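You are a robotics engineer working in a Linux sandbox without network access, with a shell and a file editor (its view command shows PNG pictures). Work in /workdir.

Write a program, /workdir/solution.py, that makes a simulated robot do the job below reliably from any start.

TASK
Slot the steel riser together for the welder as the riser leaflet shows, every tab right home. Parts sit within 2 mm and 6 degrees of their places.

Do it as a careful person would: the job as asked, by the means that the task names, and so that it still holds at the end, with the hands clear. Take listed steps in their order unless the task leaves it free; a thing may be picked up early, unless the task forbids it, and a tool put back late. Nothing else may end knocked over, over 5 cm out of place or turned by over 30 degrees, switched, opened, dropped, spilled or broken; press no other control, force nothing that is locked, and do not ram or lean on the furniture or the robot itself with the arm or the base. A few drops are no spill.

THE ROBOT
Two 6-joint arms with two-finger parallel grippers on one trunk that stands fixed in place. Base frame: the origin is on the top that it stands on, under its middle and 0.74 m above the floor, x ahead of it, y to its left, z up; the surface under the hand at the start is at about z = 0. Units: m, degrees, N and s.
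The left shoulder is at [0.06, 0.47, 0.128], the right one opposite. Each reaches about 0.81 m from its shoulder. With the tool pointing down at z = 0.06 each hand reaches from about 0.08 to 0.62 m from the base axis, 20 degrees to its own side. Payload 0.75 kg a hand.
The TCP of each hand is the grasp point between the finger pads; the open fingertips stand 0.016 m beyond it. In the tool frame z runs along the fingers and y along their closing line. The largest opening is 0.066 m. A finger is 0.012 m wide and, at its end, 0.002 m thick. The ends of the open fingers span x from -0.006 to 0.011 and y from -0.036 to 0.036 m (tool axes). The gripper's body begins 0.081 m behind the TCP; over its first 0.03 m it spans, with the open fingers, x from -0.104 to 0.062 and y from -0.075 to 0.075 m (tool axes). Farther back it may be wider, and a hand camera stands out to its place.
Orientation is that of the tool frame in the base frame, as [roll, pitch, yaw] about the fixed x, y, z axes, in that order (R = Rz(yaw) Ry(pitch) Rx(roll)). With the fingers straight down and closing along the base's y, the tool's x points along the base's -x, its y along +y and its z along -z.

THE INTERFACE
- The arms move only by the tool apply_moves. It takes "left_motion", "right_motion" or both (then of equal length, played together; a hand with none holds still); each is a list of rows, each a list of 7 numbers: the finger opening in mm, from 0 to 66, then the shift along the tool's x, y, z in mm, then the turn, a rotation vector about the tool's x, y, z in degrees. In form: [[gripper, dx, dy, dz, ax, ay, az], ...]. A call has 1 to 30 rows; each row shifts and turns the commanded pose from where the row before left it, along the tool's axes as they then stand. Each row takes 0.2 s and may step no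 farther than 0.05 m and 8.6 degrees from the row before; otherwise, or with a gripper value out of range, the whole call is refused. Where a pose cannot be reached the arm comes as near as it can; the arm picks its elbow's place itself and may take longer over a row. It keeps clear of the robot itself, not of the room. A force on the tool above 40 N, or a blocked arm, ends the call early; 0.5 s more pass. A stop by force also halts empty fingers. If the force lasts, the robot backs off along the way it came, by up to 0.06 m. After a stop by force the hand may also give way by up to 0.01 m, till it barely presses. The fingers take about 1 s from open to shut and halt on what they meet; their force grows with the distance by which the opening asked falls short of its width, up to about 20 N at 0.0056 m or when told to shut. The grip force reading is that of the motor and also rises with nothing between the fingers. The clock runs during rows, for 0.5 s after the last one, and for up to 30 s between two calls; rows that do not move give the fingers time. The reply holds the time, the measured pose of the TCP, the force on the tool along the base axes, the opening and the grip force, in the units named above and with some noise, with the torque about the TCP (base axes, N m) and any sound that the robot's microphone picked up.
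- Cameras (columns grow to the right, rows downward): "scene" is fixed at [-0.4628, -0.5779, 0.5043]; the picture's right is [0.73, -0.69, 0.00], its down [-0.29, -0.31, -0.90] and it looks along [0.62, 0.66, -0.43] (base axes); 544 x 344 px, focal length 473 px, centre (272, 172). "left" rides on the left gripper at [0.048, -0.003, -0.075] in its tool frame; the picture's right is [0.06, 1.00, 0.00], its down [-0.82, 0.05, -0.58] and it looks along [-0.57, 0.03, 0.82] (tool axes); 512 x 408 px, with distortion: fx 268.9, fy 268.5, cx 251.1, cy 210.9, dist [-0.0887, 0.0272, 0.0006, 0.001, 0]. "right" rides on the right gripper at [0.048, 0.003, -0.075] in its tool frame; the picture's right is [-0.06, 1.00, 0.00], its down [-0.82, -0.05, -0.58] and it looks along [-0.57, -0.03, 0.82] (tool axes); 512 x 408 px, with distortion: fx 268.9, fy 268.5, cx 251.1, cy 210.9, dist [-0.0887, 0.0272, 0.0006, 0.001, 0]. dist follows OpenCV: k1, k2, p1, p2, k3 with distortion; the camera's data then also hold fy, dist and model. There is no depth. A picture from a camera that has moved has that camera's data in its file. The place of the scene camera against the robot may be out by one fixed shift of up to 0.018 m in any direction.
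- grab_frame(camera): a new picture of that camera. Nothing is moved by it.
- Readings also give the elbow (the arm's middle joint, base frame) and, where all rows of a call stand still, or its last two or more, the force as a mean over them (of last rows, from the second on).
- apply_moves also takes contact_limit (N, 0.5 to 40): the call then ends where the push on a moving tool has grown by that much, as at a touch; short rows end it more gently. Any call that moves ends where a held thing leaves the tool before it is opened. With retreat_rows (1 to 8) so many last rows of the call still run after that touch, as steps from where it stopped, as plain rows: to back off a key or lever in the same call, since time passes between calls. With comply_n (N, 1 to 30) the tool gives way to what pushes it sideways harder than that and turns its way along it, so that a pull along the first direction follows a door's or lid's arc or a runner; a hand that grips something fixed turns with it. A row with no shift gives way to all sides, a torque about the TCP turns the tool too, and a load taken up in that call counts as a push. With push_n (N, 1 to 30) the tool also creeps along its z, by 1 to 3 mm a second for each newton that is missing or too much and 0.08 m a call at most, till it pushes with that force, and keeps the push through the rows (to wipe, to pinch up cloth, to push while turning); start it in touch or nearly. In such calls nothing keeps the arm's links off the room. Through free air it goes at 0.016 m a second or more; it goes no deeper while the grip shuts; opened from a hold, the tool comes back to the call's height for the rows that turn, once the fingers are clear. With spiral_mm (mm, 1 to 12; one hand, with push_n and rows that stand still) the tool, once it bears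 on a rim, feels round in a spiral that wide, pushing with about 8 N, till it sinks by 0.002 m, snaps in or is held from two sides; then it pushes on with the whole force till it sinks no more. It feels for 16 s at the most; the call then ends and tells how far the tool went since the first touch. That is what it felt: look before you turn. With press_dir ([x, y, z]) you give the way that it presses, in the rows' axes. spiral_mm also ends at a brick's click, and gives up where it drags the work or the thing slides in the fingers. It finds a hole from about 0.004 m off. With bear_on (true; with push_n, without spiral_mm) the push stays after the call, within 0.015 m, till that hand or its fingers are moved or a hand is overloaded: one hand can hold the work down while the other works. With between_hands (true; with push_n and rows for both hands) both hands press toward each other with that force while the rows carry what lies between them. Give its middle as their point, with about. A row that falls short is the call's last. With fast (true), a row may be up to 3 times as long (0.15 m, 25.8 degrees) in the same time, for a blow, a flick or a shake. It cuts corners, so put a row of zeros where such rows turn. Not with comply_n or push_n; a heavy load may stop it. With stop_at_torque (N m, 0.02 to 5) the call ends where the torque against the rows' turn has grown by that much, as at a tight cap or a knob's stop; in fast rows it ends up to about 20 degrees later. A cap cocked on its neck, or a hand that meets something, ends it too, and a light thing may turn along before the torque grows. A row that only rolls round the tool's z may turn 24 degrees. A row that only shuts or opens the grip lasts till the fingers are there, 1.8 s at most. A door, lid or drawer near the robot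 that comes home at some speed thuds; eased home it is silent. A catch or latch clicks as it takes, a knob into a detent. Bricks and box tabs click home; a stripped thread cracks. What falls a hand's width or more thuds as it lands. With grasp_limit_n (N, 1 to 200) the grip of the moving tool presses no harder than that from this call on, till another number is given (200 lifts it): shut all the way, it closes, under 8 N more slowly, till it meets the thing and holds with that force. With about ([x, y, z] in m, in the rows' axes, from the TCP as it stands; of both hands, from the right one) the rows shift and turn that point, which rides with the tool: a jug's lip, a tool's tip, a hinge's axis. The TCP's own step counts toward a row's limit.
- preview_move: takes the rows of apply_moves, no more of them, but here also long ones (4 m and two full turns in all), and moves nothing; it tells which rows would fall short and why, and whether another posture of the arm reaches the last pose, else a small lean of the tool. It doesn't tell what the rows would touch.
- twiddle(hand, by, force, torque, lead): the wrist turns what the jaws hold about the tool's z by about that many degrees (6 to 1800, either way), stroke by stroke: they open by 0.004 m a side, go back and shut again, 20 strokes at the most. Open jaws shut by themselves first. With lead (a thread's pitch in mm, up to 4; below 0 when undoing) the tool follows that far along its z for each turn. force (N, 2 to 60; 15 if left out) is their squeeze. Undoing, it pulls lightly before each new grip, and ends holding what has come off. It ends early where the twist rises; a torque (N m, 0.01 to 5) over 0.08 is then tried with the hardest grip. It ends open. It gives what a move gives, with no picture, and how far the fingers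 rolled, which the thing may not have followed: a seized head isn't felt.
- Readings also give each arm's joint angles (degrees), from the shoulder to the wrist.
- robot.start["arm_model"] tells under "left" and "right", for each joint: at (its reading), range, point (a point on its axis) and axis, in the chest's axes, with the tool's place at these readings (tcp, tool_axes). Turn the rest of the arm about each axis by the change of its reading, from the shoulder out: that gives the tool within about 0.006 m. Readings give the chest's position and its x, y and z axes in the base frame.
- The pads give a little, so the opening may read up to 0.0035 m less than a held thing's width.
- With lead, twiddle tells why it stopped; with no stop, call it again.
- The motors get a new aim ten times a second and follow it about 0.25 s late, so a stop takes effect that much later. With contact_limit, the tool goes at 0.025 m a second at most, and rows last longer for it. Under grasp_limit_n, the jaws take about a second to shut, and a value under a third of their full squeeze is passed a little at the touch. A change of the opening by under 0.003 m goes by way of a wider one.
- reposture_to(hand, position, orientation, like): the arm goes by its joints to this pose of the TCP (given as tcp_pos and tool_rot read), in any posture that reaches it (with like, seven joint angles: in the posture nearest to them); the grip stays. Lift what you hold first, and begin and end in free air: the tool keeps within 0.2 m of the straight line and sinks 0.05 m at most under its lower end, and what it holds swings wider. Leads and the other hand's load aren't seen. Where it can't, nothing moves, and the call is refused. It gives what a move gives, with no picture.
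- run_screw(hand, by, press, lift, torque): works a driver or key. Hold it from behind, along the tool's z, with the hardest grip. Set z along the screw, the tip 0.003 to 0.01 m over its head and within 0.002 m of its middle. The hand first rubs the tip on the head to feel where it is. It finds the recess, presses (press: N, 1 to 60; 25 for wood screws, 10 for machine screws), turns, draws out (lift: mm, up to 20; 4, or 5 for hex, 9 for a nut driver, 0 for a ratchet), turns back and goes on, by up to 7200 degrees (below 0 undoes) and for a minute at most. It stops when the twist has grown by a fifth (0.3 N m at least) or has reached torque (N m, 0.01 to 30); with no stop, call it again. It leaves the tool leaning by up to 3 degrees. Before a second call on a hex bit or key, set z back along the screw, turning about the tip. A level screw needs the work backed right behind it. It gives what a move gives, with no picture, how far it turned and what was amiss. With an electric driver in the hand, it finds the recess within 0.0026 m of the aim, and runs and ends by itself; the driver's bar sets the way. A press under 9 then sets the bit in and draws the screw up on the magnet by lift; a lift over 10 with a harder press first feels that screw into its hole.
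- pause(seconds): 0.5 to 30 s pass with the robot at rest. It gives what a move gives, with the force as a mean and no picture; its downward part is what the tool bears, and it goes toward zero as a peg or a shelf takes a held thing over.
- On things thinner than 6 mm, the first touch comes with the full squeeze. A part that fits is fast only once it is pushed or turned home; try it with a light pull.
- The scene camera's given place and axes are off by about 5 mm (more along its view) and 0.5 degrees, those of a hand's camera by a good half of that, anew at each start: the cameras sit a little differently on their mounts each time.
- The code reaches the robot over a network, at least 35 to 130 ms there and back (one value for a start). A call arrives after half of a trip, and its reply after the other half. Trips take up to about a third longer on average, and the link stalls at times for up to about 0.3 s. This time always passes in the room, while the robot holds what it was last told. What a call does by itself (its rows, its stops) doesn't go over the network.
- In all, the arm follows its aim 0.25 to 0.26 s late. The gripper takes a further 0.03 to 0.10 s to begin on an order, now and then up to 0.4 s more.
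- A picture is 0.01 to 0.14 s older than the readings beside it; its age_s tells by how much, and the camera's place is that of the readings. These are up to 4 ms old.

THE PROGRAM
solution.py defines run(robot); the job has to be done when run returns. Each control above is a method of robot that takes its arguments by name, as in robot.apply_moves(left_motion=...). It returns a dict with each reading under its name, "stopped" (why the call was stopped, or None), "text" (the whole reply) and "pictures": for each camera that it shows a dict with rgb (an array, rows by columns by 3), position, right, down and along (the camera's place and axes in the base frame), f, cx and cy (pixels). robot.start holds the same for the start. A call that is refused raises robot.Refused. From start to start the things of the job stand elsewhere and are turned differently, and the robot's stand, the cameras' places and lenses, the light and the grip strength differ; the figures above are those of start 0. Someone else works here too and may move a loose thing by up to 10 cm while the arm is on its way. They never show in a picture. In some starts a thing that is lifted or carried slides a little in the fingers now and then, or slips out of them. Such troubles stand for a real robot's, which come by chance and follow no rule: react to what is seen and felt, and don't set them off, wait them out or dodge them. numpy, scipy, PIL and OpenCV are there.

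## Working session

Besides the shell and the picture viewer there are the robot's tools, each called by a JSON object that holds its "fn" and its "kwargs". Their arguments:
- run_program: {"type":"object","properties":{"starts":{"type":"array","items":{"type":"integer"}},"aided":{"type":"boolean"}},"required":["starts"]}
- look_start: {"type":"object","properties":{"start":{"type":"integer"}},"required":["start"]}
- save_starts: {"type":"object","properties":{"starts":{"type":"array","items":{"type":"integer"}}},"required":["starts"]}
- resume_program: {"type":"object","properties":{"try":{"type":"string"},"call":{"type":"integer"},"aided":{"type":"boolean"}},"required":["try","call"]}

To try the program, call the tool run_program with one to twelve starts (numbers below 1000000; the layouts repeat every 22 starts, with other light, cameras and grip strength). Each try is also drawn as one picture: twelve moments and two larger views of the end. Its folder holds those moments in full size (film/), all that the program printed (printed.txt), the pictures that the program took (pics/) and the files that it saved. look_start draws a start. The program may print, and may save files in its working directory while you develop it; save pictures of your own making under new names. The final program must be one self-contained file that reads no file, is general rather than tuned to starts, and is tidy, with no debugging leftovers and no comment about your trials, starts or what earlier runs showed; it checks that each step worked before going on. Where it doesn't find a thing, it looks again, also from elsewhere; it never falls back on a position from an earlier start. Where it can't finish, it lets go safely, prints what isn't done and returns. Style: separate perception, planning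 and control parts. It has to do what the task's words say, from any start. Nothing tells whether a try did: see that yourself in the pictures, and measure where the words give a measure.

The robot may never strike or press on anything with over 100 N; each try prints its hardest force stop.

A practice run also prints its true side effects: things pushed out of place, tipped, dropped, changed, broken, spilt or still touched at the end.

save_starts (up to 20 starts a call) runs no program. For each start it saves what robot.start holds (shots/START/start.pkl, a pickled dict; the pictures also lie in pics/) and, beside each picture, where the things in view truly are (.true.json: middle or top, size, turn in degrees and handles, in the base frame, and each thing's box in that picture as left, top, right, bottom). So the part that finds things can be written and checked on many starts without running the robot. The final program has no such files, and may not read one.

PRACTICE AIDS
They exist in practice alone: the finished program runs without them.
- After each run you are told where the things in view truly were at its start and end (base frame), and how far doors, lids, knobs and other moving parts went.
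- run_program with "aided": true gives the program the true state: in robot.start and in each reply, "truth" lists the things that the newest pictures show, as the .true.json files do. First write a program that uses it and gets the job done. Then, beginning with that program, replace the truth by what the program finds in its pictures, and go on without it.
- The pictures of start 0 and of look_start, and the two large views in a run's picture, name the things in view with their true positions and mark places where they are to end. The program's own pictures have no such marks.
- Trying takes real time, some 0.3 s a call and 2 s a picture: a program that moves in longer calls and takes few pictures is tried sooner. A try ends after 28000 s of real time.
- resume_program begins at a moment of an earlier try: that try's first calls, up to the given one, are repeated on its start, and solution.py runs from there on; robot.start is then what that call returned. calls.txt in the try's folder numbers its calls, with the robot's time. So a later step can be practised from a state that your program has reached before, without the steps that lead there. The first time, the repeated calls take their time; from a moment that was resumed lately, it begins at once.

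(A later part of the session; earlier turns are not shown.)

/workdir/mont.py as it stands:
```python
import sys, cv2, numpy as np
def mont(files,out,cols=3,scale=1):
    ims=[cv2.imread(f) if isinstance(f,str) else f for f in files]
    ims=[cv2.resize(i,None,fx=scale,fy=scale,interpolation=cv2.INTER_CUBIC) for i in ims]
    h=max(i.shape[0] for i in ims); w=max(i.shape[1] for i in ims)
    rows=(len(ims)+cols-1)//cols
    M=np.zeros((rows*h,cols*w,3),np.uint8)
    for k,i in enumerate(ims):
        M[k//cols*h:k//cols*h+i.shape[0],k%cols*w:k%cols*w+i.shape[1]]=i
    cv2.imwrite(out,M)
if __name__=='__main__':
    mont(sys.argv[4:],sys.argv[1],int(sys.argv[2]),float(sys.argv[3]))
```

View /workdir/v/a.png

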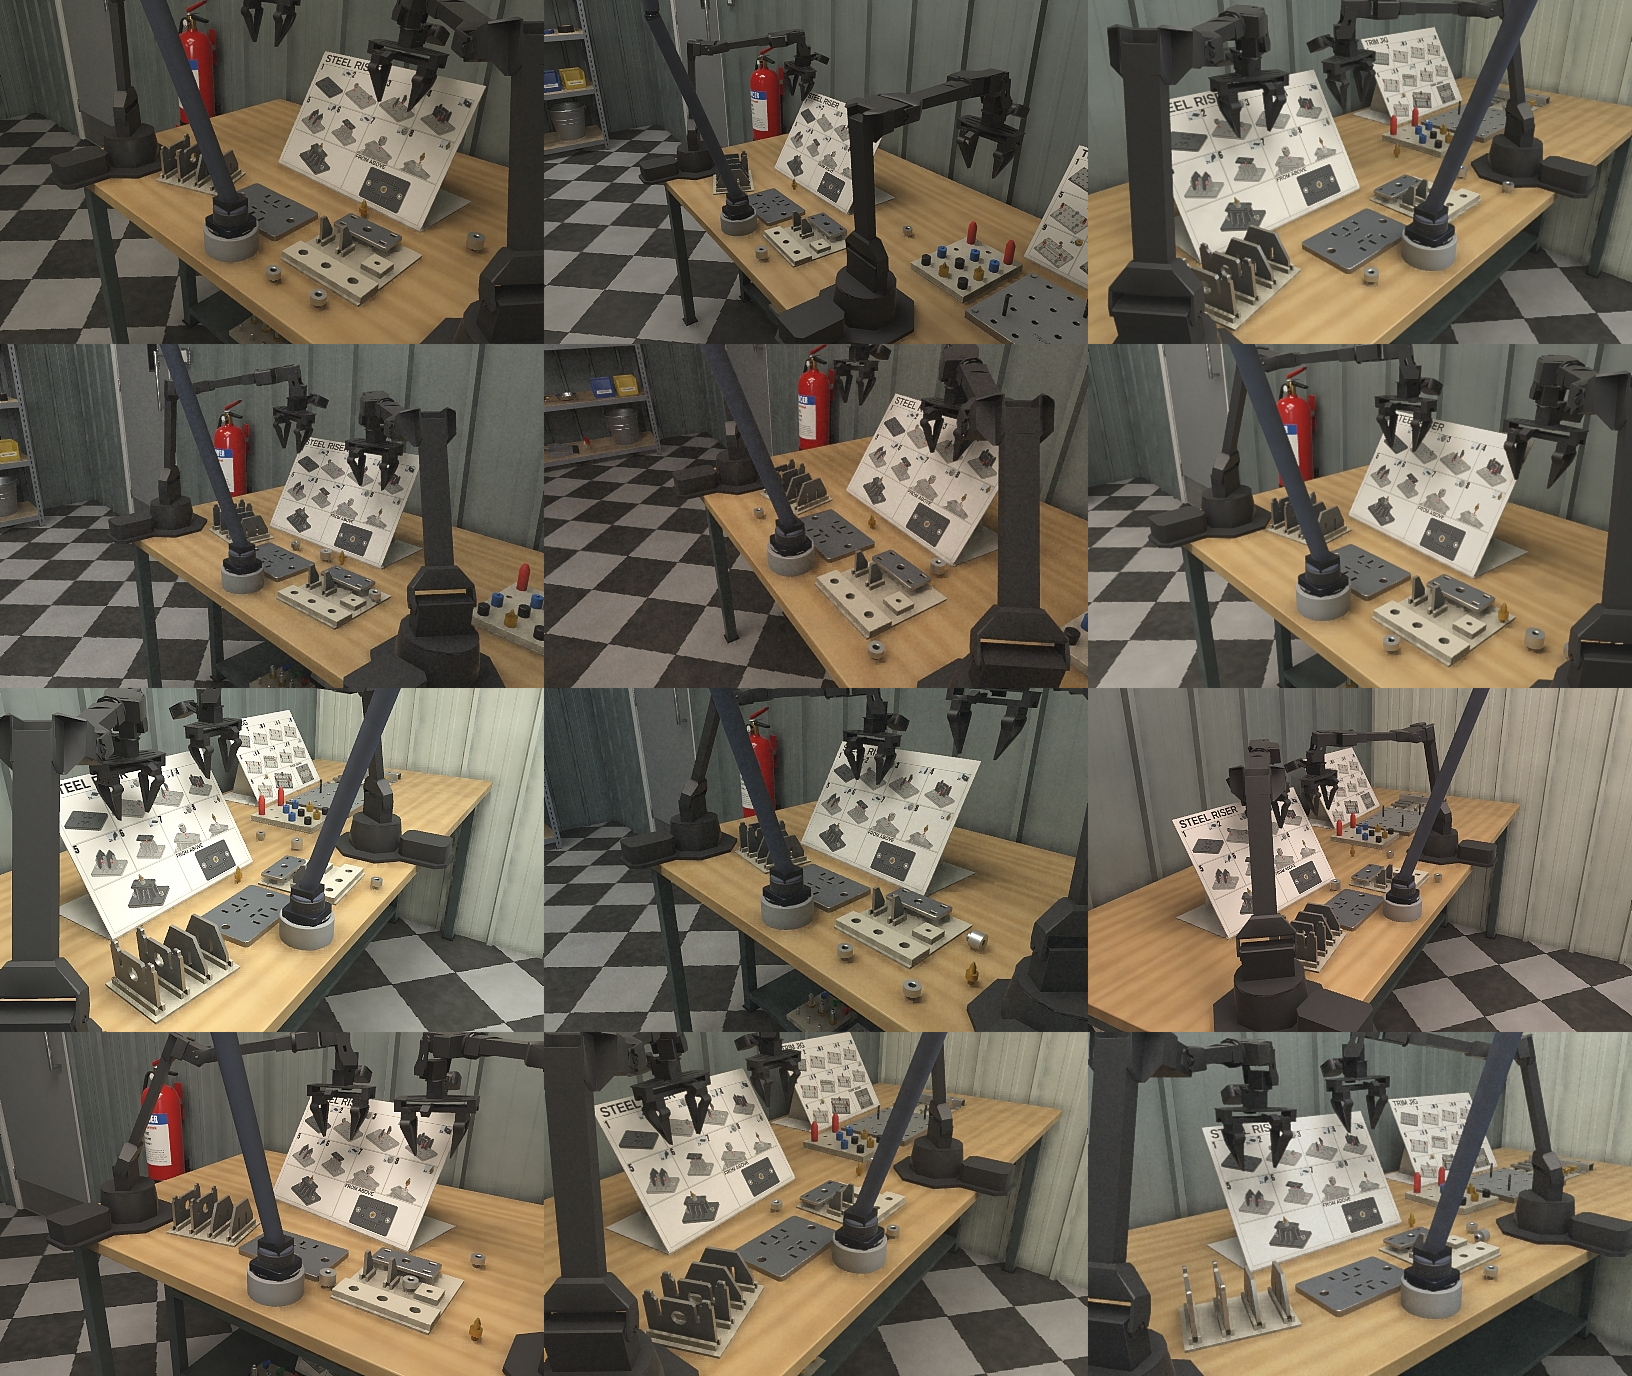

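View /workdir/v/b.png

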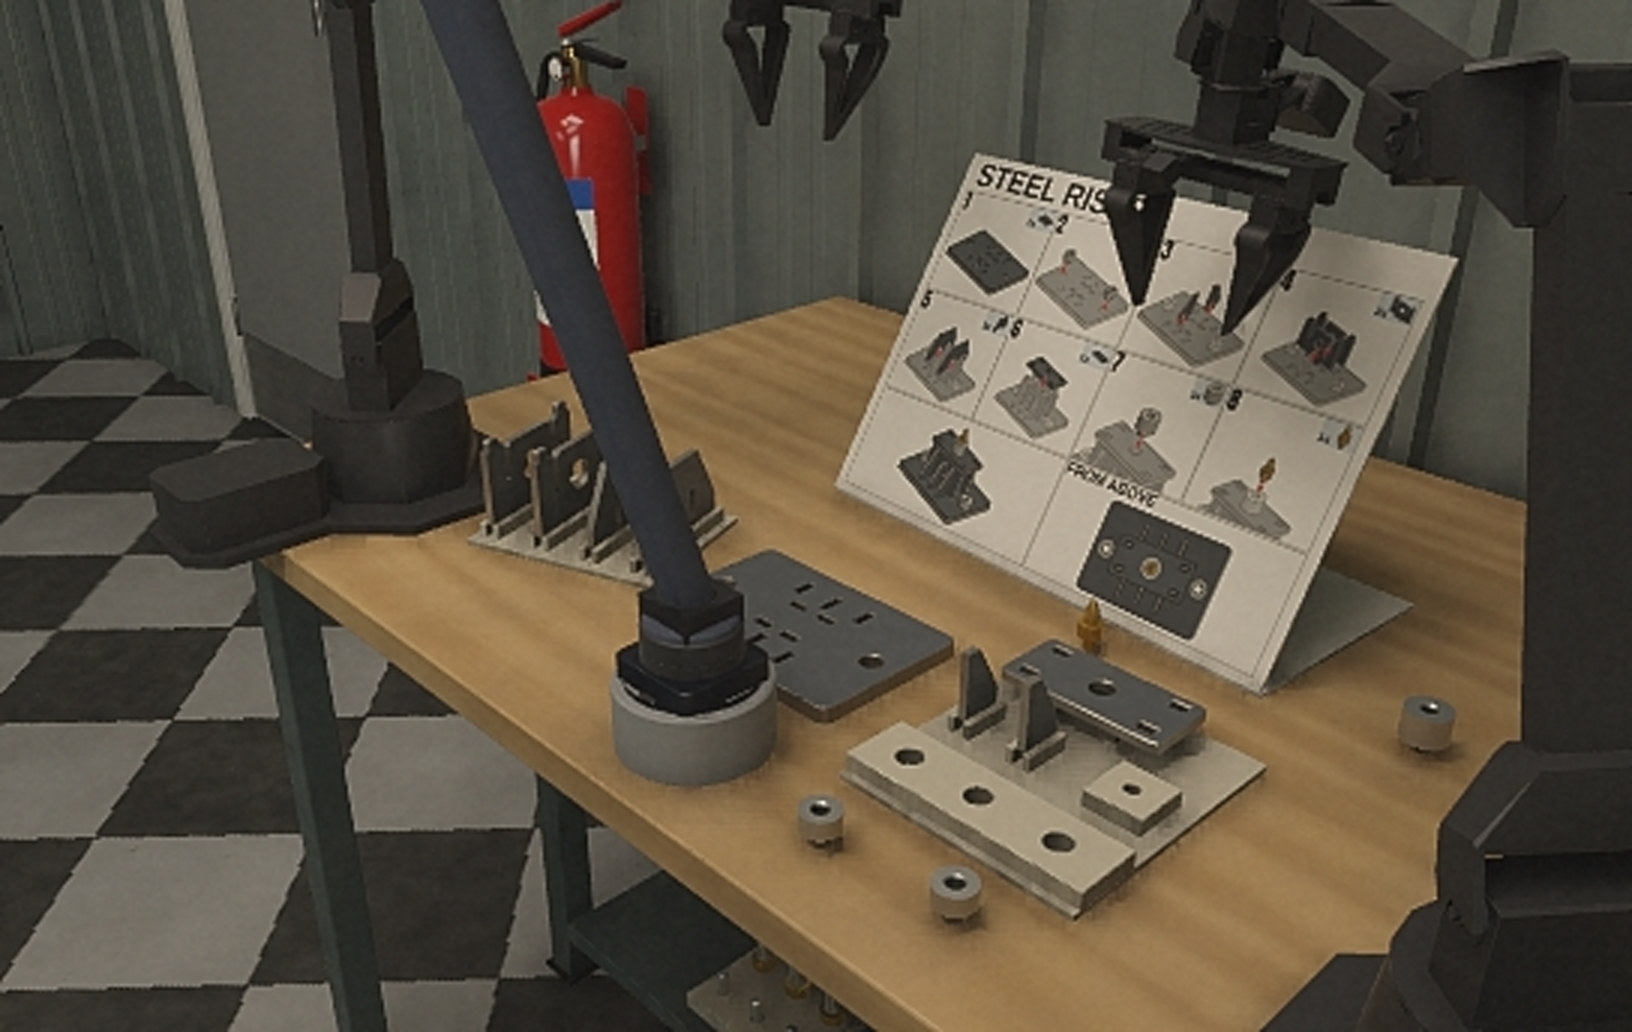

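```bash
cd /workdir; python3 - <<'E'
import json,pickle
for s in range(20):
    t=json.load(open(f'/workdir/shots/{s}/pics/000_scene.true.json'))['things']
    st=pickle.load(open(f'shots/{s}/start.pkl','rb'))
    print(s, st['left_tcp_pos'],st['right_tcp_pos'], st['pictures']['scene']['position'], st['pictures']['scene']['f'], st['pictures']['left']['f'],st['pictures']['right']['f'])
    print('    ','; '.join(f"{x['name']} {x['centre']} {x['size']} y{x['yaw']:.0f} t{x['tilt']} {x['foot_top_z']}" for x in sorted(t,key=lambda x:x['name']) if (x['tilt']!=0 or (x['foot_top_z'][0]>0.001 and any(w in x['name'] for w in ['short','boss','pilot']))) ))
names=set()
for s in range(20):
    for c in ['scene','left','right']:
        for x in json.load(open(f'/workdir/shots/{s}/pics/000_{c}.true.json'))['things']: names.add((x['name'],tuple(x['size']),tuple(k for k in x if k not in('name','centre','size','yaw','tilt','foot_top_z','box'))))
for n in sorted(names): print(n)
E
```

```text
0 [0.2872, 0.2059, 0.3179] [0.3362, -0.107, 0.2353] [-0.4628 -0.5779  0.5043] 472.6 268.9 268.9
     
1 [0.3963, 0.3099, 0.2553] [0.3961, -0.4691, 0.2493] [-0.4669 -1.065   0.6694] 472.6 268.9 268.9
     
2 [0.3255, 0.1353, 0.2109] [0.3242, -0.1386, 0.2108] [-0.4125  0.6271  0.5084] 472.6 268.9 268.9
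     
3 [0.3036, 0.1806, 0.2649] [0.3394, -0.0942, 0.2102] [-0.5675 -0.8149  0.5138] 472.6 268.9 268.9
     short bush [0.169, -0.252, 0.016] [0.026, 0.026, 0.022] y14 t0 [0.005, 0.027]
4 [0.3534, 0.2877, 0.2522] [0.3482, -0.0577, 0.2091] [-0.3049 -0.6264  0.5045] 395.3 268.9 268.9
     
5 [0.3313, 0.1211, 0.2311] [0.3785, -0.1737, 0.2112] [-0.4492 -0.5903  0.4852] 472.6 268.9 268.9
     brass pilot [0.192, -0.253, 0.025] [0.018, 0.018, 0.039] y-156 t0 [0.005, 0.044]
6 [0.3404, 0.0889, 0.2099] [0.3201, -0.1495, 0.2453] [-0.3608  0.6535  0.4756] 472.6 268.9 268.9
     
7 [0.3372, 0.1037, 0.2104] [0.2962, -0.1931, 0.3076] [-0.4458 -0.5811  0.4256] 437.3 268.9 268.9
     tall boss [0.169, -0.296, 0.015] [0.03, 0.03, 0.028] y180 t90 [-0.007, 0.036]
8 [0.3384, 0.0974, 0.2104] [0.324, -0.1396, 0.2107] [-0.4028  1.0258  0.5713] 472.6 268.9 268.9
     
9 [0.344, 0.0764, 0.21] [0.3231, -0.1407, 0.2103] [-0.5849 -0.4221  0.4581] 472.6 268.9 268.9
     short bush [0.133, -0.192, 0.016] [0.026, 0.026, 0.022] y149 t0 [0.005, 0.027]
10 [0.3343, 0.1118, 0.2106] [0.3652, -0.2008, 0.2114] [-0.3801  0.636   0.4882] 472.6 268.9 268.9
     
11 [0.3314, 0.1201, 0.2108] [0.3267, -0.1321, 0.2583] [-0.4624  0.5446  0.4002] 472.6 268.9 268.9
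     tall boss [0.109, -0.291, 0.015] [0.03, 0.03, 0.028] y179 t90 [-0.004, 0.033]
12 [0.2881, -0.0114, 0.2094] [0.292, -0.2993, 0.293] [-0.5418 -0.5047  0.5329] 472.6 268.9 268.9
     
13 [0.3258, 0.2618, 0.2336] [0.2855, -0.0465, 0.2644] [-0.2425  0.735   0.3207] 472.6 268.9 268.9
     
14 [0.3403, 0.0913, 0.2432] [0.3182, -0.1511, 0.2109] [-0.427   0.5508  0.4466] 472.6 268.9 268.9
     
15 [0.2966, 0.1917, 0.2943] [0.337, -0.1026, 0.2106] [-0.4265  0.5862  0.388 ] 472.6 268.9 268.9
     
16 [0.3345, 0.1108, 0.2366] [0.3212, -0.147, 0.2575] [-0.2941  0.706   0.5267] 472.6 268.9 268.9
     
17 [0.3031, 0.1823, 0.2944] [0.3282, -0.1282, 0.2362] [-0.4303 -0.5946  0.4127] 445.5 268.9 268.9
     short bush [0.179, -0.23, 0.016] [0.026, 0.026, 0.022] y38 t0 [0.005, 0.027]
18 [0.3462, 0.2331, 0.2114] [0.3451, -0.0737, 0.2099] [-0.4367 -0.5972  0.4788] 447.8 268.9 268.9
     
19 [0.3378, 0.2457, 0.247] [0.3428, -0.0828, 0.2097] [-0.501  -0.5341  0.4158] 460.8 268.9 268.9
     
('black rest button', (0.022, 0.022, 0.032), ())
('blue heel post', (0.022, 0.022, 0.04), ())
('brass pilot', (0.018, 0.018, 0.039), ())
('bush rack', (0.17, 0.19, 0.017), ())
('cheek plate', (0.108, 0.006, 0.08), ())
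('cross web', (0.104, 0.006, 0.071), ())
('plate rack', (0.17, 0.13, 0.016), ())
('red guide post', (0.021, 0.021, 0.072), ())
('riser leaflet', (0.42, 0.193, 0.265), ())
('short bush', (0.026, 0.026, 0.022), ())
('slotted sole plate', (0.19, 0.128, 0.012), ())
('slotted top plate', (0.12, 0.056, 0.008), ())
('tabbed gusset', (0.03, 0.006, 0.057), ())
('tall boss', (0.03, 0.03, 0.028), ())
```

{"fn": "save_starts", "kwargs": {"starts": [20,21,22,23,24,25,26,27,28,29,30,31,32,33,34,35,36,37,38,39]}}

```text
shots/20: start.pkl, pics/000_scene.true.json, pics/000_right.true.json, pics/000_left.true.json
shots/21: start.pkl, pics/000_scene.true.json, pics/000_right.true.json, pics/000_left.true.json
shots/22: start.pkl, pics/000_scene.true.json, pics/000_right.true.json, pics/000_left.true.json
shots/23: start.pkl, pics/000_scene.true.json, pics/000_right.true.json, pics/000_left.true.json
shots/24: start.pkl, pics/000_scene.true.json, pics/000_right.true.json, pics/000_left.true.json
shots/25: start.pkl, pics/000_scene.true.json, pics/000_right.true.json, pics/000_left.true.json
shots/26: start.pkl, pics/000_scene.true.json, pics/000_right.true.json, pics/000_left.true.json
shots/27: start.pkl, pics/000_scene.true.json, pics/000_right.true.json, pics/000_left.true.json
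shots/28: start.pkl, pics/000_scene.true.json, pics/000_right.true.json, pics/000_left.true.json
shots/29: start.pkl, pics/000_scene.true.json, pics/000_right.true.json, pics/000_left.true.json
shots/30: start.pkl, pics/000_scene.true.json, pics/000_right.true.json, pics/000_left.true.json
shots/31: start.pkl, pics/000_scene.true.json, pics/000_right.true.json, pics/000_left.true.json
shots/32: start.pkl, pics/000_scene.true.json, pics/000_right.true.json, pics/000_left.true.json
shots/33: start.pkl, pics/000_scene.true.json, pics/000_right.true.json, pics/000_left.true.json
shots/34: start.pkl, pics/000_scene.true.json, pics/000_right.true.json, pics/000_left.true.json
shots/35: start.pkl, pics/000_scene.true.json, pics/000_right.true.json, pics/000_left.true.json
shots/36: start.pkl, pics/000_scene.true.json, pics/000_right.true.json, pics/000_left.true.json
shots/37: start.pkl, pics/000_scene.true.json, pics/000_right.true.json, pics/000_left.true.json
shots/38: start.pkl, pics/000_scene.true.json, pics/000_right.true.json, pics/000_left.true.json
shots/39: start.pkl, pics/000_scene.true.json, pics/000_right.true.json, pics/000_left.true.json
```

```bash
cd /workdir; python3 - <<'E'
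import json,pickle
def allt(s):
    d={}
    for c in ['scene','left','right']:
        for x in json.load(open(f'/workdir/shots/{s}/pics/000_{c}.true.json'))['things']: d[(x['name'],tuple(x['centre']))]=x
    return sorted(d.values(),key=lambda x:x['name'])
for s in list(range(20,27)):
    t=allt(s)
    st=pickle.load(open(f'shots/{s}/start.pkl','rb'))
    print(s, st['pictures']['scene']['position'],'; '.join(f"{x['name'].split()[-1] if 'rack' not in x['name'] and 'plate' not in x['name'] else x['name']} {x['centre'][0]:.3f},{x['centre'][1]:.3f} {x['yaw']:.0f} {'T'+str(x['tilt']) if x['tilt'] else ''}" for x in t if not any(w in x['name'] for w in ['post','button','cheek','web','gusset'])))
E
python3 mont.py v/a.png 4 0.8 shots/{12,13,14,15,16,17,18,19,20,21,22,23}/pics/000_scene.png
```

```text
20 [-0.6412 -0.4367  0.3506] pilot -0.001,-0.132 -93 T90; bush rack 0.130,-0.175 -90 ; plate rack 0.147,0.261 -77 ; leaflet 0.415,-0.005 -104 ; bush -0.013,-0.297 -175 ; bush -0.003,-0.213 -102 ; slotted sole plate 0.130,0.050 -90 ; slotted top plate 0.196,-0.159 -90 ; boss 0.193,-0.372 141 
21 [-0.348   0.6969  0.3903] pilot 0.115,-0.322 129 ; bush rack 0.112,-0.155 -89 ; plate rack 0.115,0.275 -69 ; leaflet 0.391,0.067 -87 ; bush 0.010,0.087 -138 ; bush -0.011,-0.266 -119 ; slotted sole plate 0.130,0.050 -90 ; slotted top plate 0.177,-0.138 -89 ; boss -0.028,-0.205 51 
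22 [-0.5408 -0.564   0.3383] pilot 0.264,-0.102 85 ; bush rack 0.130,-0.175 -90 ; plate rack 0.130,0.271 -70 ; leaflet 0.402,-0.013 -94 ; bush -0.005,-0.214 165 ; bush -0.013,-0.123 166 ; slotted sole plate 0.130,0.050 -90 ; slotted top plate 0.196,-0.159 -90 ; boss 0.316,-0.312 169 
23 [-0.3359  0.7443  0.5423] pilot 0.253,0.117 -179 ; bush 0.352,-0.298 -31 ; bush 0.168,-0.375 123 ; slotted top plate 0.186,-0.158 -93 ; boss -0.023,-0.172 29 
24 [-0.3832  0.6533  0.5036] pilot 0.343,-0.337 166 ; bush rack 0.130,-0.175 -90 ; plate rack 0.178,0.291 -76 ; leaflet 0.378,0.092 -90 ; bush 0.024,0.133 -25 ; bush 0.015,-0.345 115 ; slotted sole plate 0.130,0.050 -90 ; slotted top plate 0.196,-0.159 -90 
25 [-0.2422 -0.6452  0.3519] pilot 0.258,-0.071 147 ; bush rack 0.115,-0.182 -86 ; plate rack 0.181,0.270 -96 ; leaflet 0.395,0.061 -87 ; bush 0.230,0.076 144 ; bush 0.169,-0.252 14 ; slotted sole plate 0.130,0.050 -90 ; slotted top plate 0.180,-0.162 -86 ; boss 0.243,-0.027 3 
26 [-0.7208 -0.7787  0.4616] pilot 0.236,0.028 152 ; bush rack 0.101,-0.173 -89 ; plate rack 0.154,0.272 -78 ; leaflet 0.386,0.018 -92 ; bush 0.018,0.219 -52 ; bush -0.001,-0.294 72 ; slotted sole plate 0.130,0.050 -90 ; slotted top plate 0.167,-0.157 -89 ; boss 0.241,-0.186 -67 
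```

View /workdir/v/a.png

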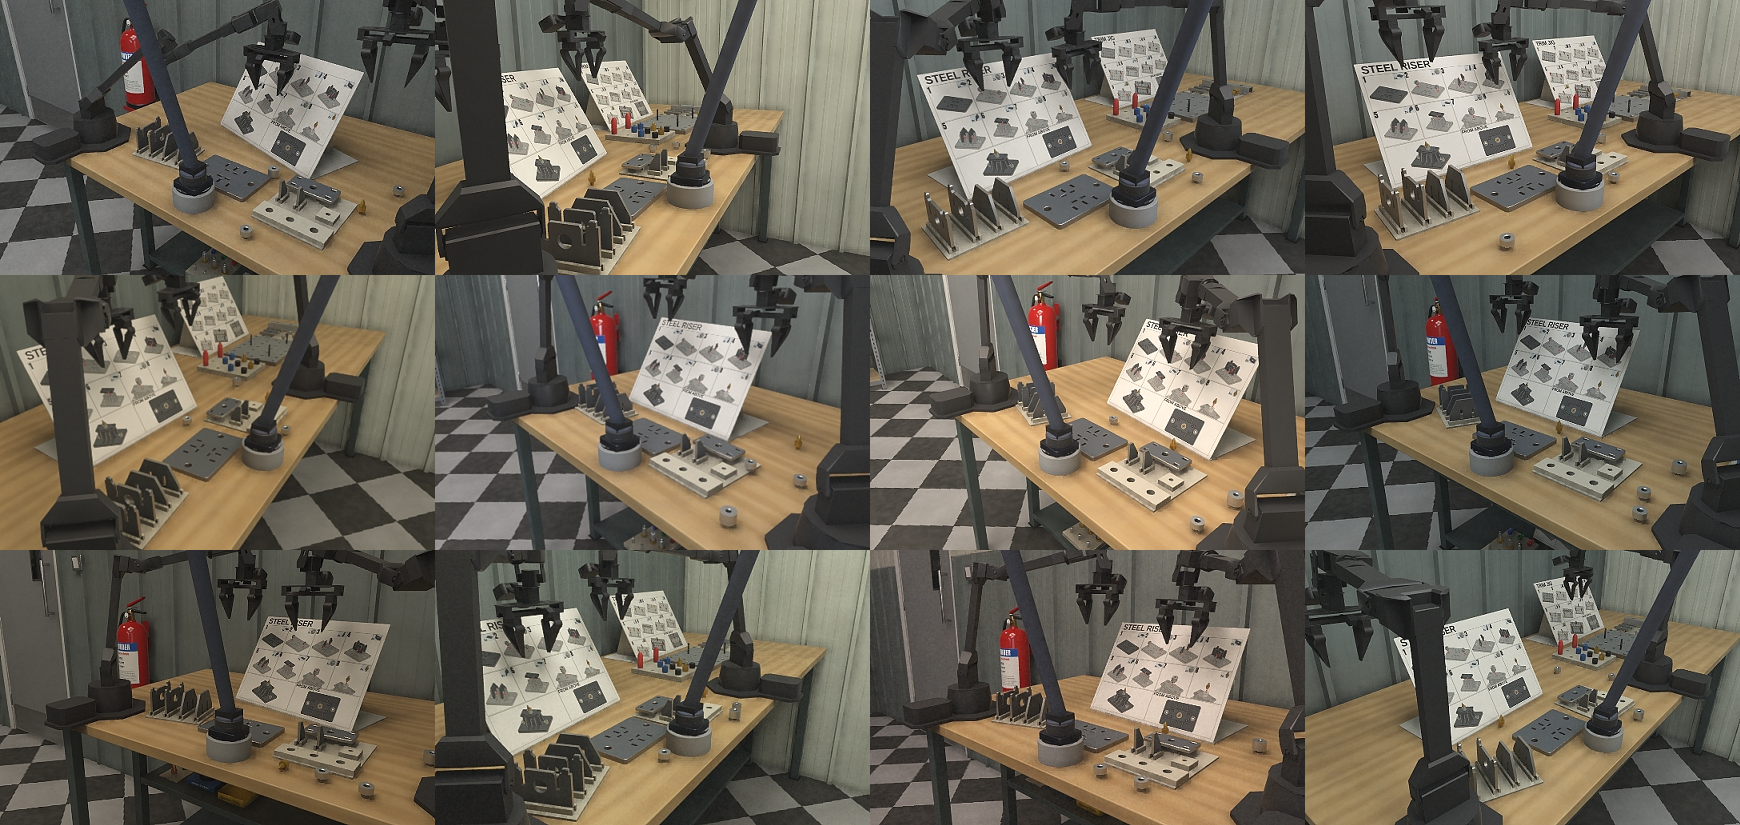

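```bash
cd /workdir; cat > ex_lib.py <<'E'
import numpy as np, time, pickle
from scipy.spatial.transform import Rotation as Rot
def rpy(v): return Rot.from_euler('xyz',v,degrees=True).as_matrix()
def Rz(a): return Rot.from_euler('z',a,degrees=True).as_matrix()
def Ry(a): return Rot.from_euler('y',a,degrees=True).as_matrix()
def Rx(a): return Rot.from_euler('x',a,degrees=True).as_matrix()
DOWN=np.diag([-1.,1,-1])
def rows_to(p0,R0,p1,R1,g,step=0.04,ang=8.0,n=None):
    rv=Rot.from_matrix(R0.T@R1).as_rotvec()
    if n is None: n=max(1,int(np.ceil(max(np.linalg.norm(p1-p0)/step,np.degrees(np.linalg.norm(rv))/ang))))
    rows=[];R=R0
    for i in range(n):
        d=R.T@((p1-p0)/n)*1000
        rows.append([g,*d,*np.degrees(rv/n)])
        R=R@Rot.from_rotvec(rv/n).as_matrix()
    return [[float(x) for x in r] for r in rows]
class Ex:
    def __init__(s,robot):
        s.r=robot;s.last=robot.start;s.log=[]
        s.g={'left':66,'right':66}
    def pose(s,h): return np.array(s.last[h+'_tcp_pos']),rpy(s.last[h+'_tool_rot'])
    def go(s,h,p,R,g=None,**kw):
        if g is not None: s.g[h]=g
        p0,R0=s.pose(h)
        rows=rows_to(p0,R0,np.array(p,float),R,s.g[h])
        t=time.time()
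        s.last=s.r.apply_moves(**{h+'_motion':rows},**kw)
        p1,R1=s.pose(h)
        print(h,'go',np.round(p,4),'err mm',np.round((p1-p)*1000,1),'rot',np.round(Rot.from_matrix(R1@R.T).as_rotvec(degrees=True),2),'F',s.last[h+'_ft_force'],'stop',s.last['stopped'],'t',s.last['time'],'real %.1f'%(time.time()-t),list(s.last['pictures']))
        return s.last
    def grab(s,c,tag=''):
        t=time.time()
        r=s.r.grab_frame(camera=c)
        s.log.append((tag,c,r,{k:v for k,v in s.last.items() if k!='pictures'}))
        return r
    def save(s,n='log.pkl'): pickle.dump(s.log,open(n,'wb'))
E
cat ex_lib.py > solution.py; cat >> solution.py <<'E'
def run(robot):
    e=Ex(robot)
    print([a for a in dir(robot) if not a.startswith('_')])
    r=e.go('left',[0.2,0.3,0.3],DOWN)
    print(r['text'])
    r=e.go('right',[0.2,-0.1,0.28],DOWN)
    for i in range(2): r=e.go('right',[0.2,-0.1,0.28],DOWN)
    for i in range(2):
        r=robot.apply_moves(right_motion=[[66,0,0,0,0,0,0]]); print(r['right_tcp_pos'],r['right_tool_rot'],r['time'])
    e.last=r
    R=Ry(-28)@DOWN
    for y,z in [(-0.13,0.25),(-0.02,0.25),(0.09,0.25),(0.09,0.17),(-0.02,0.17),(-0.13,0.17),(-0.09,0.10),(0.06,0.10)]:
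        e.go('right',[0.305+(z-0.02)*0.5-0.075,y,z+0.02],R)
        r=e.grab('right')
    print({k:v for k,v in r.items() if k!='pictures'})
    e.save()
E
```

```text
(no output)
```

{"fn": "run_program", "kwargs": {"starts": [0], "aided": true}}

```text
start 0: the program ran to its end; ended at 17 s after 22 calls; force stops 0; side effects: none; picture: runs/004_start0/film.png
truly, at the start (base frame, m): cheek plate middle [0.107, 0.336, 0.045], turned 20.0 degrees; cross web middle [0.138, 0.25, 0.04], turned 20.0 degrees; tabbed gusset middle [0.132, -0.113, 0.034], turned 0.0 degrees; short bush middle [-0.005, -0.214, 0.011], turned 165.0 degrees; cheek plate middle [0.122, 0.293, 0.045], turned 20.0 degrees; cross web middle [0.154, 0.206, 0.04], turned 20.0 degrees; tabbed gusset middle [0.132, -0.159, 0.034], turned 0.0 degrees; short bush middle [-0.013, -0.124, 0.011], turned 166.0 degrees; slotted top plate middle [0.196, -0.159, 0.021], turned -90.0 degrees; tall boss middle [0.316, -0.312, 0.014], turned 169.0 degrees; brass pilot middle [0.264, -0.102, 0.02], turned 85.0 degrees; riser leaflet middle [0.402, -0.012, 0.133], turned -94.0 degrees; bush rack middle [0.13, -0.175, 0.009], turned -90.0 degrees; slotted sole plate middle [0.13, 0.05, 0.006], turned -90.0 degrees; plate rack middle [0.13, 0.271, 0.008], turned -70.0 degrees; red guide post middle [0.436, -0.438, 0.043], turned -90.0 degrees
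truly, at the end (base frame, m): cheek plate middle [0.107, 0.336, 0.045], turned 20.0 degrees; cross web middle [0.138, 0.25, 0.04], turned 20.0 degrees; tabbed gusset middle [0.132, -0.113, 0.034], turned 0.0 degrees; short bush middle [-0.005, -0.214, 0.011], turned 165.0 degrees; cheek plate middle [0.122, 0.293, 0.045], turned 20.0 degrees; cross web middle [0.154, 0.206, 0.04], turned 20.0 degrees; tabbed gusset middle [0.132, -0.159, 0.034], turned 0.0 degrees; short bush middle [-0.013, -0.124, 0.011], turned 166.0 degrees; slotted top plate middle [0.196, -0.159, 0.021], turned -90.0 degrees; tall boss middle [0.316, -0.312, 0.014], turned 169.0 degrees; brass pilot middle [0.264, -0.102, 0.02], turned 85.0 degrees; riser leaflet middle [0.402, -0.012, 0.133], turned -94.0 degrees; slotted sole plate middle [0.13, 0.05, 0.006], turned -90.0 degrees; plate rack middle [0.13, 0.271, 0.008], turned -70.0 degrees; bush rack middle [0.13, -0.175, 0.009], turned -90.0 degrees
0.11 -0.34] F [3.1, 9.3, 3.0] stop None t 13.8 real 0.8 []
right go [ 0.27 -0.09  0.12] err mm [-2.2 -1.4 10.4] rot [ 0.88 -0.4   0.37] F [1.1, 1.7, 3.7] stop None t 15.1 real 0.6 []
right go [0.27 0.06 0.12] err mm [ 1.9 -2.  -7.2] rot [-0.71 -0.1   0.02] F [-3.8, -16.2, -3.5] stop None t 16.6 real 0.7 []
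{'stopped': None, 'text': 'taken', 'taken': '', 'truth': [{'name': 'cheek plate', 'centre': [0.107, 0.336, 0.045], 'size': [0.108, 0.006, 0.08], 'yaw': 20.0, 'tilt': 0, 'foot_top_z': [0.005, 0.085]}, {'name': 'cross web', 'centre': [0.138, 0.25, 0.04], 'size': [0.104, 0.006, 0.071], 'yaw': 20.0, 'tilt': 0, 'foot_top_z': [0.005, 0.076]}, {'name': 'tabbed gusset', 'centre': [0.132, -0.113, 0.034], 'size': [0.03, 0.006, 0.057], 'yaw': 0.0, 'tilt': 0, 'foot_top_z': [0.005, 0.062]}, {'name': 'short bush', 'centre': [-0.005, -0.214, 0.011], 'size': [0.026, 0.026, 0.022], 'yaw': 165.0, 'tilt': 0, 'foot_top_z': [0.0, 0.022]}, {'name': 'cheek plate', 'centre': [0.122, 0.293, 0.045], 'size': [0.108, 0.006, 0.08], 'yaw': 20.0, 'tilt': 0, 'foot_top_z': [0.005, 0.085]}, {'name': 'cross web', 'centre': [0.154, 0.206, 0.04], 'size': [0.104, 0.006, 0.071], 'yaw': 20.0, 'tilt': 0, 'foot_top_z': [0.005, 0.076]}, {'name': 'tabbed gusset', 'centre': [0.132, -0.159, 0.034], 'size': [0.03, 0.006, 0.057], 'yaw': 0.0, 'tilt': 0, 'foot_top_z': [0.005, 0.062]}, {'name': 'short bush', 'centre': [-0.013, -0.124, 0.011], 'size': [0.026, 0.026, 0.022], 'yaw': 166.0, 'tilt': 0, 'foot_top_z': [0.0, 0.022]}, {'name': 'slotted top plate', 'centre': [0.196, -0.159, 0.021], 'size': [0.12, 0.056, 0.008], 'yaw': -90.0, 'tilt': 0, 'foot_top_z': [0.017, 0.025]}, {'name': 'tall boss', 'centre': [0.316, -0.312, 0.014], 'size': [0.03, 0.03, 0.028], 'yaw': 169.0, 'tilt': 0, 'foot_top_z': [0.0, 0.028]}, {'name': 'brass pilot', 'centre': [0.264, -0.102, 0.02], 'size': [0.018, 0.018, 0.039], 'yaw': 85.0, 'tilt': 0, 'foot_top_z': [0.0, 0.039]}, {'name': 'riser leaflet', 'centre': [0.402, -0.012, 0.133], 'size': [0.42, 0.193, 0.265], 'yaw': -94.0, 'tilt': 0, 'foot_top_z': [0.0, 0.265]}, {'name': 'slotted sole plate', 'centre':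 [0.13, 0.05, 0.006], 'size': [0.19, 0.128, 0.012], 'yaw': -90.0, 'tilt': 0, 'foot_top_z': [0.0, 0.012]}, {'name': 'plate rack', 'centre': [0.13, 0.271, 0.008], 'size': [0.17, 0.13, 0.016], 'yaw': -70.0, 'tilt': 0, 'foot_top_z': [0.0, 0.017]}, {'name': 'bush rack', 'centre': [0.13, -0.175, 0.009], 'size': [0.17, 0.19, 0.017], 'yaw': -90.0, 'tilt': 0, 'foot_top_z': [0.0, 0.017]}]}
```

```bash
cd /workdir; ls runs/004_start0 runs/004_start0/pics; cut -c1-260 runs/004_start0/printed.txt | head -45; head -30 runs/004_start0/calls.txt | cut -c1-150
python3 - <<'E'
import pickle,cv2
from mont import mont
L=pickle.load(open('runs/004_start0/log.pkl','rb'))
ims=[cv2.rotate(l[2]['pictures']['right']['rgb'][...,::-1].copy(),cv2.ROTATE_180) for l in L]
mont(ims,'v/a.png',3,1.15)
E
```

```text
runs/004_start0:
calls.txt
film
film.png
log.pkl
pics
printed.txt
solution.py

runs/004_start0/pics:
000_left.json
000_left.png
000_right.json
000_right.png
000_scene.json
000_scene.png
009_right.json
009_right.png
011_right.json
011_right.png
013_right.json
013_right.png
016_right.json
016_right.png
018_right.json
018_right.png
020_right.json
020_right.png
022_right.json
022_right.png
025_right.json
025_right.png
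['Refused', 'start']
left go [0.2 0.3 0.3] err mm [ 1.4 -2.   1.3] rot [ 0.3 -0.  -0.2] F [4.3, -4.7, 7.0] stop None t 1.4 real 0.6 []
time: 1.4
left_tcp_pos: [0.2014, 0.298, 0.3013]
left_tool_rot: [179.7, 0.0, 179.8]
left_ft_force: [4.3, -4.7, 7.0]
left_moment: [0.17, 0.24, -0.06]
left_width: 0.0661
left_gripper_force: 0.1
left_joint angles: [50.7, -23.9, 0.0, 99.5, -0.1, 104.6, 50.5]
left_elbow: [0.0169, 0.522, 0.4262]
right_tcp_pos: [0.3362, -0.1072, 0.2354]
right_tool_rot: [-179.2, -0.6, -179.7]
right_ft_force: [-4.1, -5.5, -3.7]
right_moment: [0.26, -0.12, 0.04]
right_width: 0.0661
right_gripper_force: 0.1
right_joint angles: [52.7, 21.1, 0.0, 59.5, 0.0, 100.4, 52.4]
right_elbow: [0.159, -0.34, 0.386]
left joints allow a turn about the tool's z of: [220.0, -120.0]
chest position: [0.0, -0.0001, 0.1279]
chest axes: [[1.0, 0.0, 0.0], [0.0, 1.0, 0.0], [0.0, 0.0, 1.0]]
right go [ 0.2  -0.1   0.28] err mm [-0.3  3.  -3.9] rot [-0.3 -0.1  0.2] F [4.8, 12.4, 6.1] stop None t 2.9 real 0.7 []
right go [ 0.2  -0.1   0.28] err mm [-1.   0.7 -2.9] rot [-0.5 -0.   0.1] F [2.0, 6.7, -0.1] stop None t 3.7 real 0.4 []
right go [ 0.2  -0.1   0.28] err mm [ 0.7 -1.6 -0.7] rot [-0.4  0.  -0.3] F [1.7, 3.5, -2.1] stop None t 4.5 real 0.5 []
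[0.2005, -0.1019, 0.2803] [-179.7, 0.1, 179.8] 5.3
[0.2005, -0.1019, 0.2805] [-179.8, 0.1, 179.8] 6.1
right go [ 0.345 -0.13   0.27 ] err mm [-2.2  0.5  2.2] rot [ 0.63  0.9  -0.48] F [6.7, 12.8, 4.6] stop None t 7.5 real 1.0 []
right go [ 0.345 -0.02   0.27 ] err mm [-0.3 -3.8  6.9] rot [ 0.35 -0.5   0.49] F [-5.1, -14.8, -7.7] stop None t 8.8 real 0.6 []
right go [0.345 0.09  0.27 ] err mm [  1.2 -82.2   0. ] rot [-0.35 -0.3   0.31] F [-2.2, -5.4, -1.6] stop None t 9.9 real 0.5 []
right go [0.305 0.09  0.19 ] err mm [ 29.5 -64.8  66.9] rot [ 0.7  -0.8   0.48] F [0.4, 1.3, 3.7] stop None t 11.0 real 0.7 []
right go [ 0.305 -0.02   0.19 ] err mm [  1.9   1.2 -14.6] rot [-1.6   0.59 -0.44] F [4.6, 14.9, 1.5] stop None t 12.5 real 1.0 []
right go [ 0.305 -0.13   0.19 ] err mm [-0.1 -0.2  1.5] rot [ 1.23 -0.11 -0.34] F [3.1, 9.3, 3.0] stop None t 13.8 real 0.8 []
right go [ 0.27 -0.09  0.12] err mm [-2.2 -1.4 10.4] rot [ 0.88 -0.4   0.37] F [1.1, 1.7, 3.7] stop None t 15.1 real 0.6 []
right go [0.27 0.06 0.12] err mm [ 1.9 -2.  -7.2] rot [-0.71 -0.1   0.02] F [-3.8, -16.2, -3.5] stop None t 16.6 real 0.7 []
{'stopped': None, 'text': 'taken', 'taken': '', 'truth': [{'name': 'cheek plate', 'centre': [0.107, 0.336, 0.045], 'size': [0.108, 0.006, 0.08], 'yaw': 20.0, 'tilt': 0, 'foot_top_z': [0.005, 0.085]}, {'name': 'cross web', 'centre': [0.138, 0.25, 0.04], 'size':
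1 1.4 s apply_moves
2 2.9 s apply_moves
3 3.7 s apply_moves
4 4.5 s apply_moves
5 5.3 s apply_moves
6 6.1 s apply_moves
7 7.5 s apply_moves
8 7.6 s grab_frame
9 8.8 s apply_moves
10 8.9 s grab_frame
11 9.9 s apply_moves
12 10.0 s grab_frame
13 11.0 s apply_moves
14 11.1 s grab_frame
15 12.5 s apply_moves
16 12.6 s grab_frame
17 13.8 s apply_moves
18 13.9 s grab_frame
19 15.1 s apply_moves
20 15.2 s grab_frame
21 16.6 s apply_moves
22 16.7 s grab_frame
```

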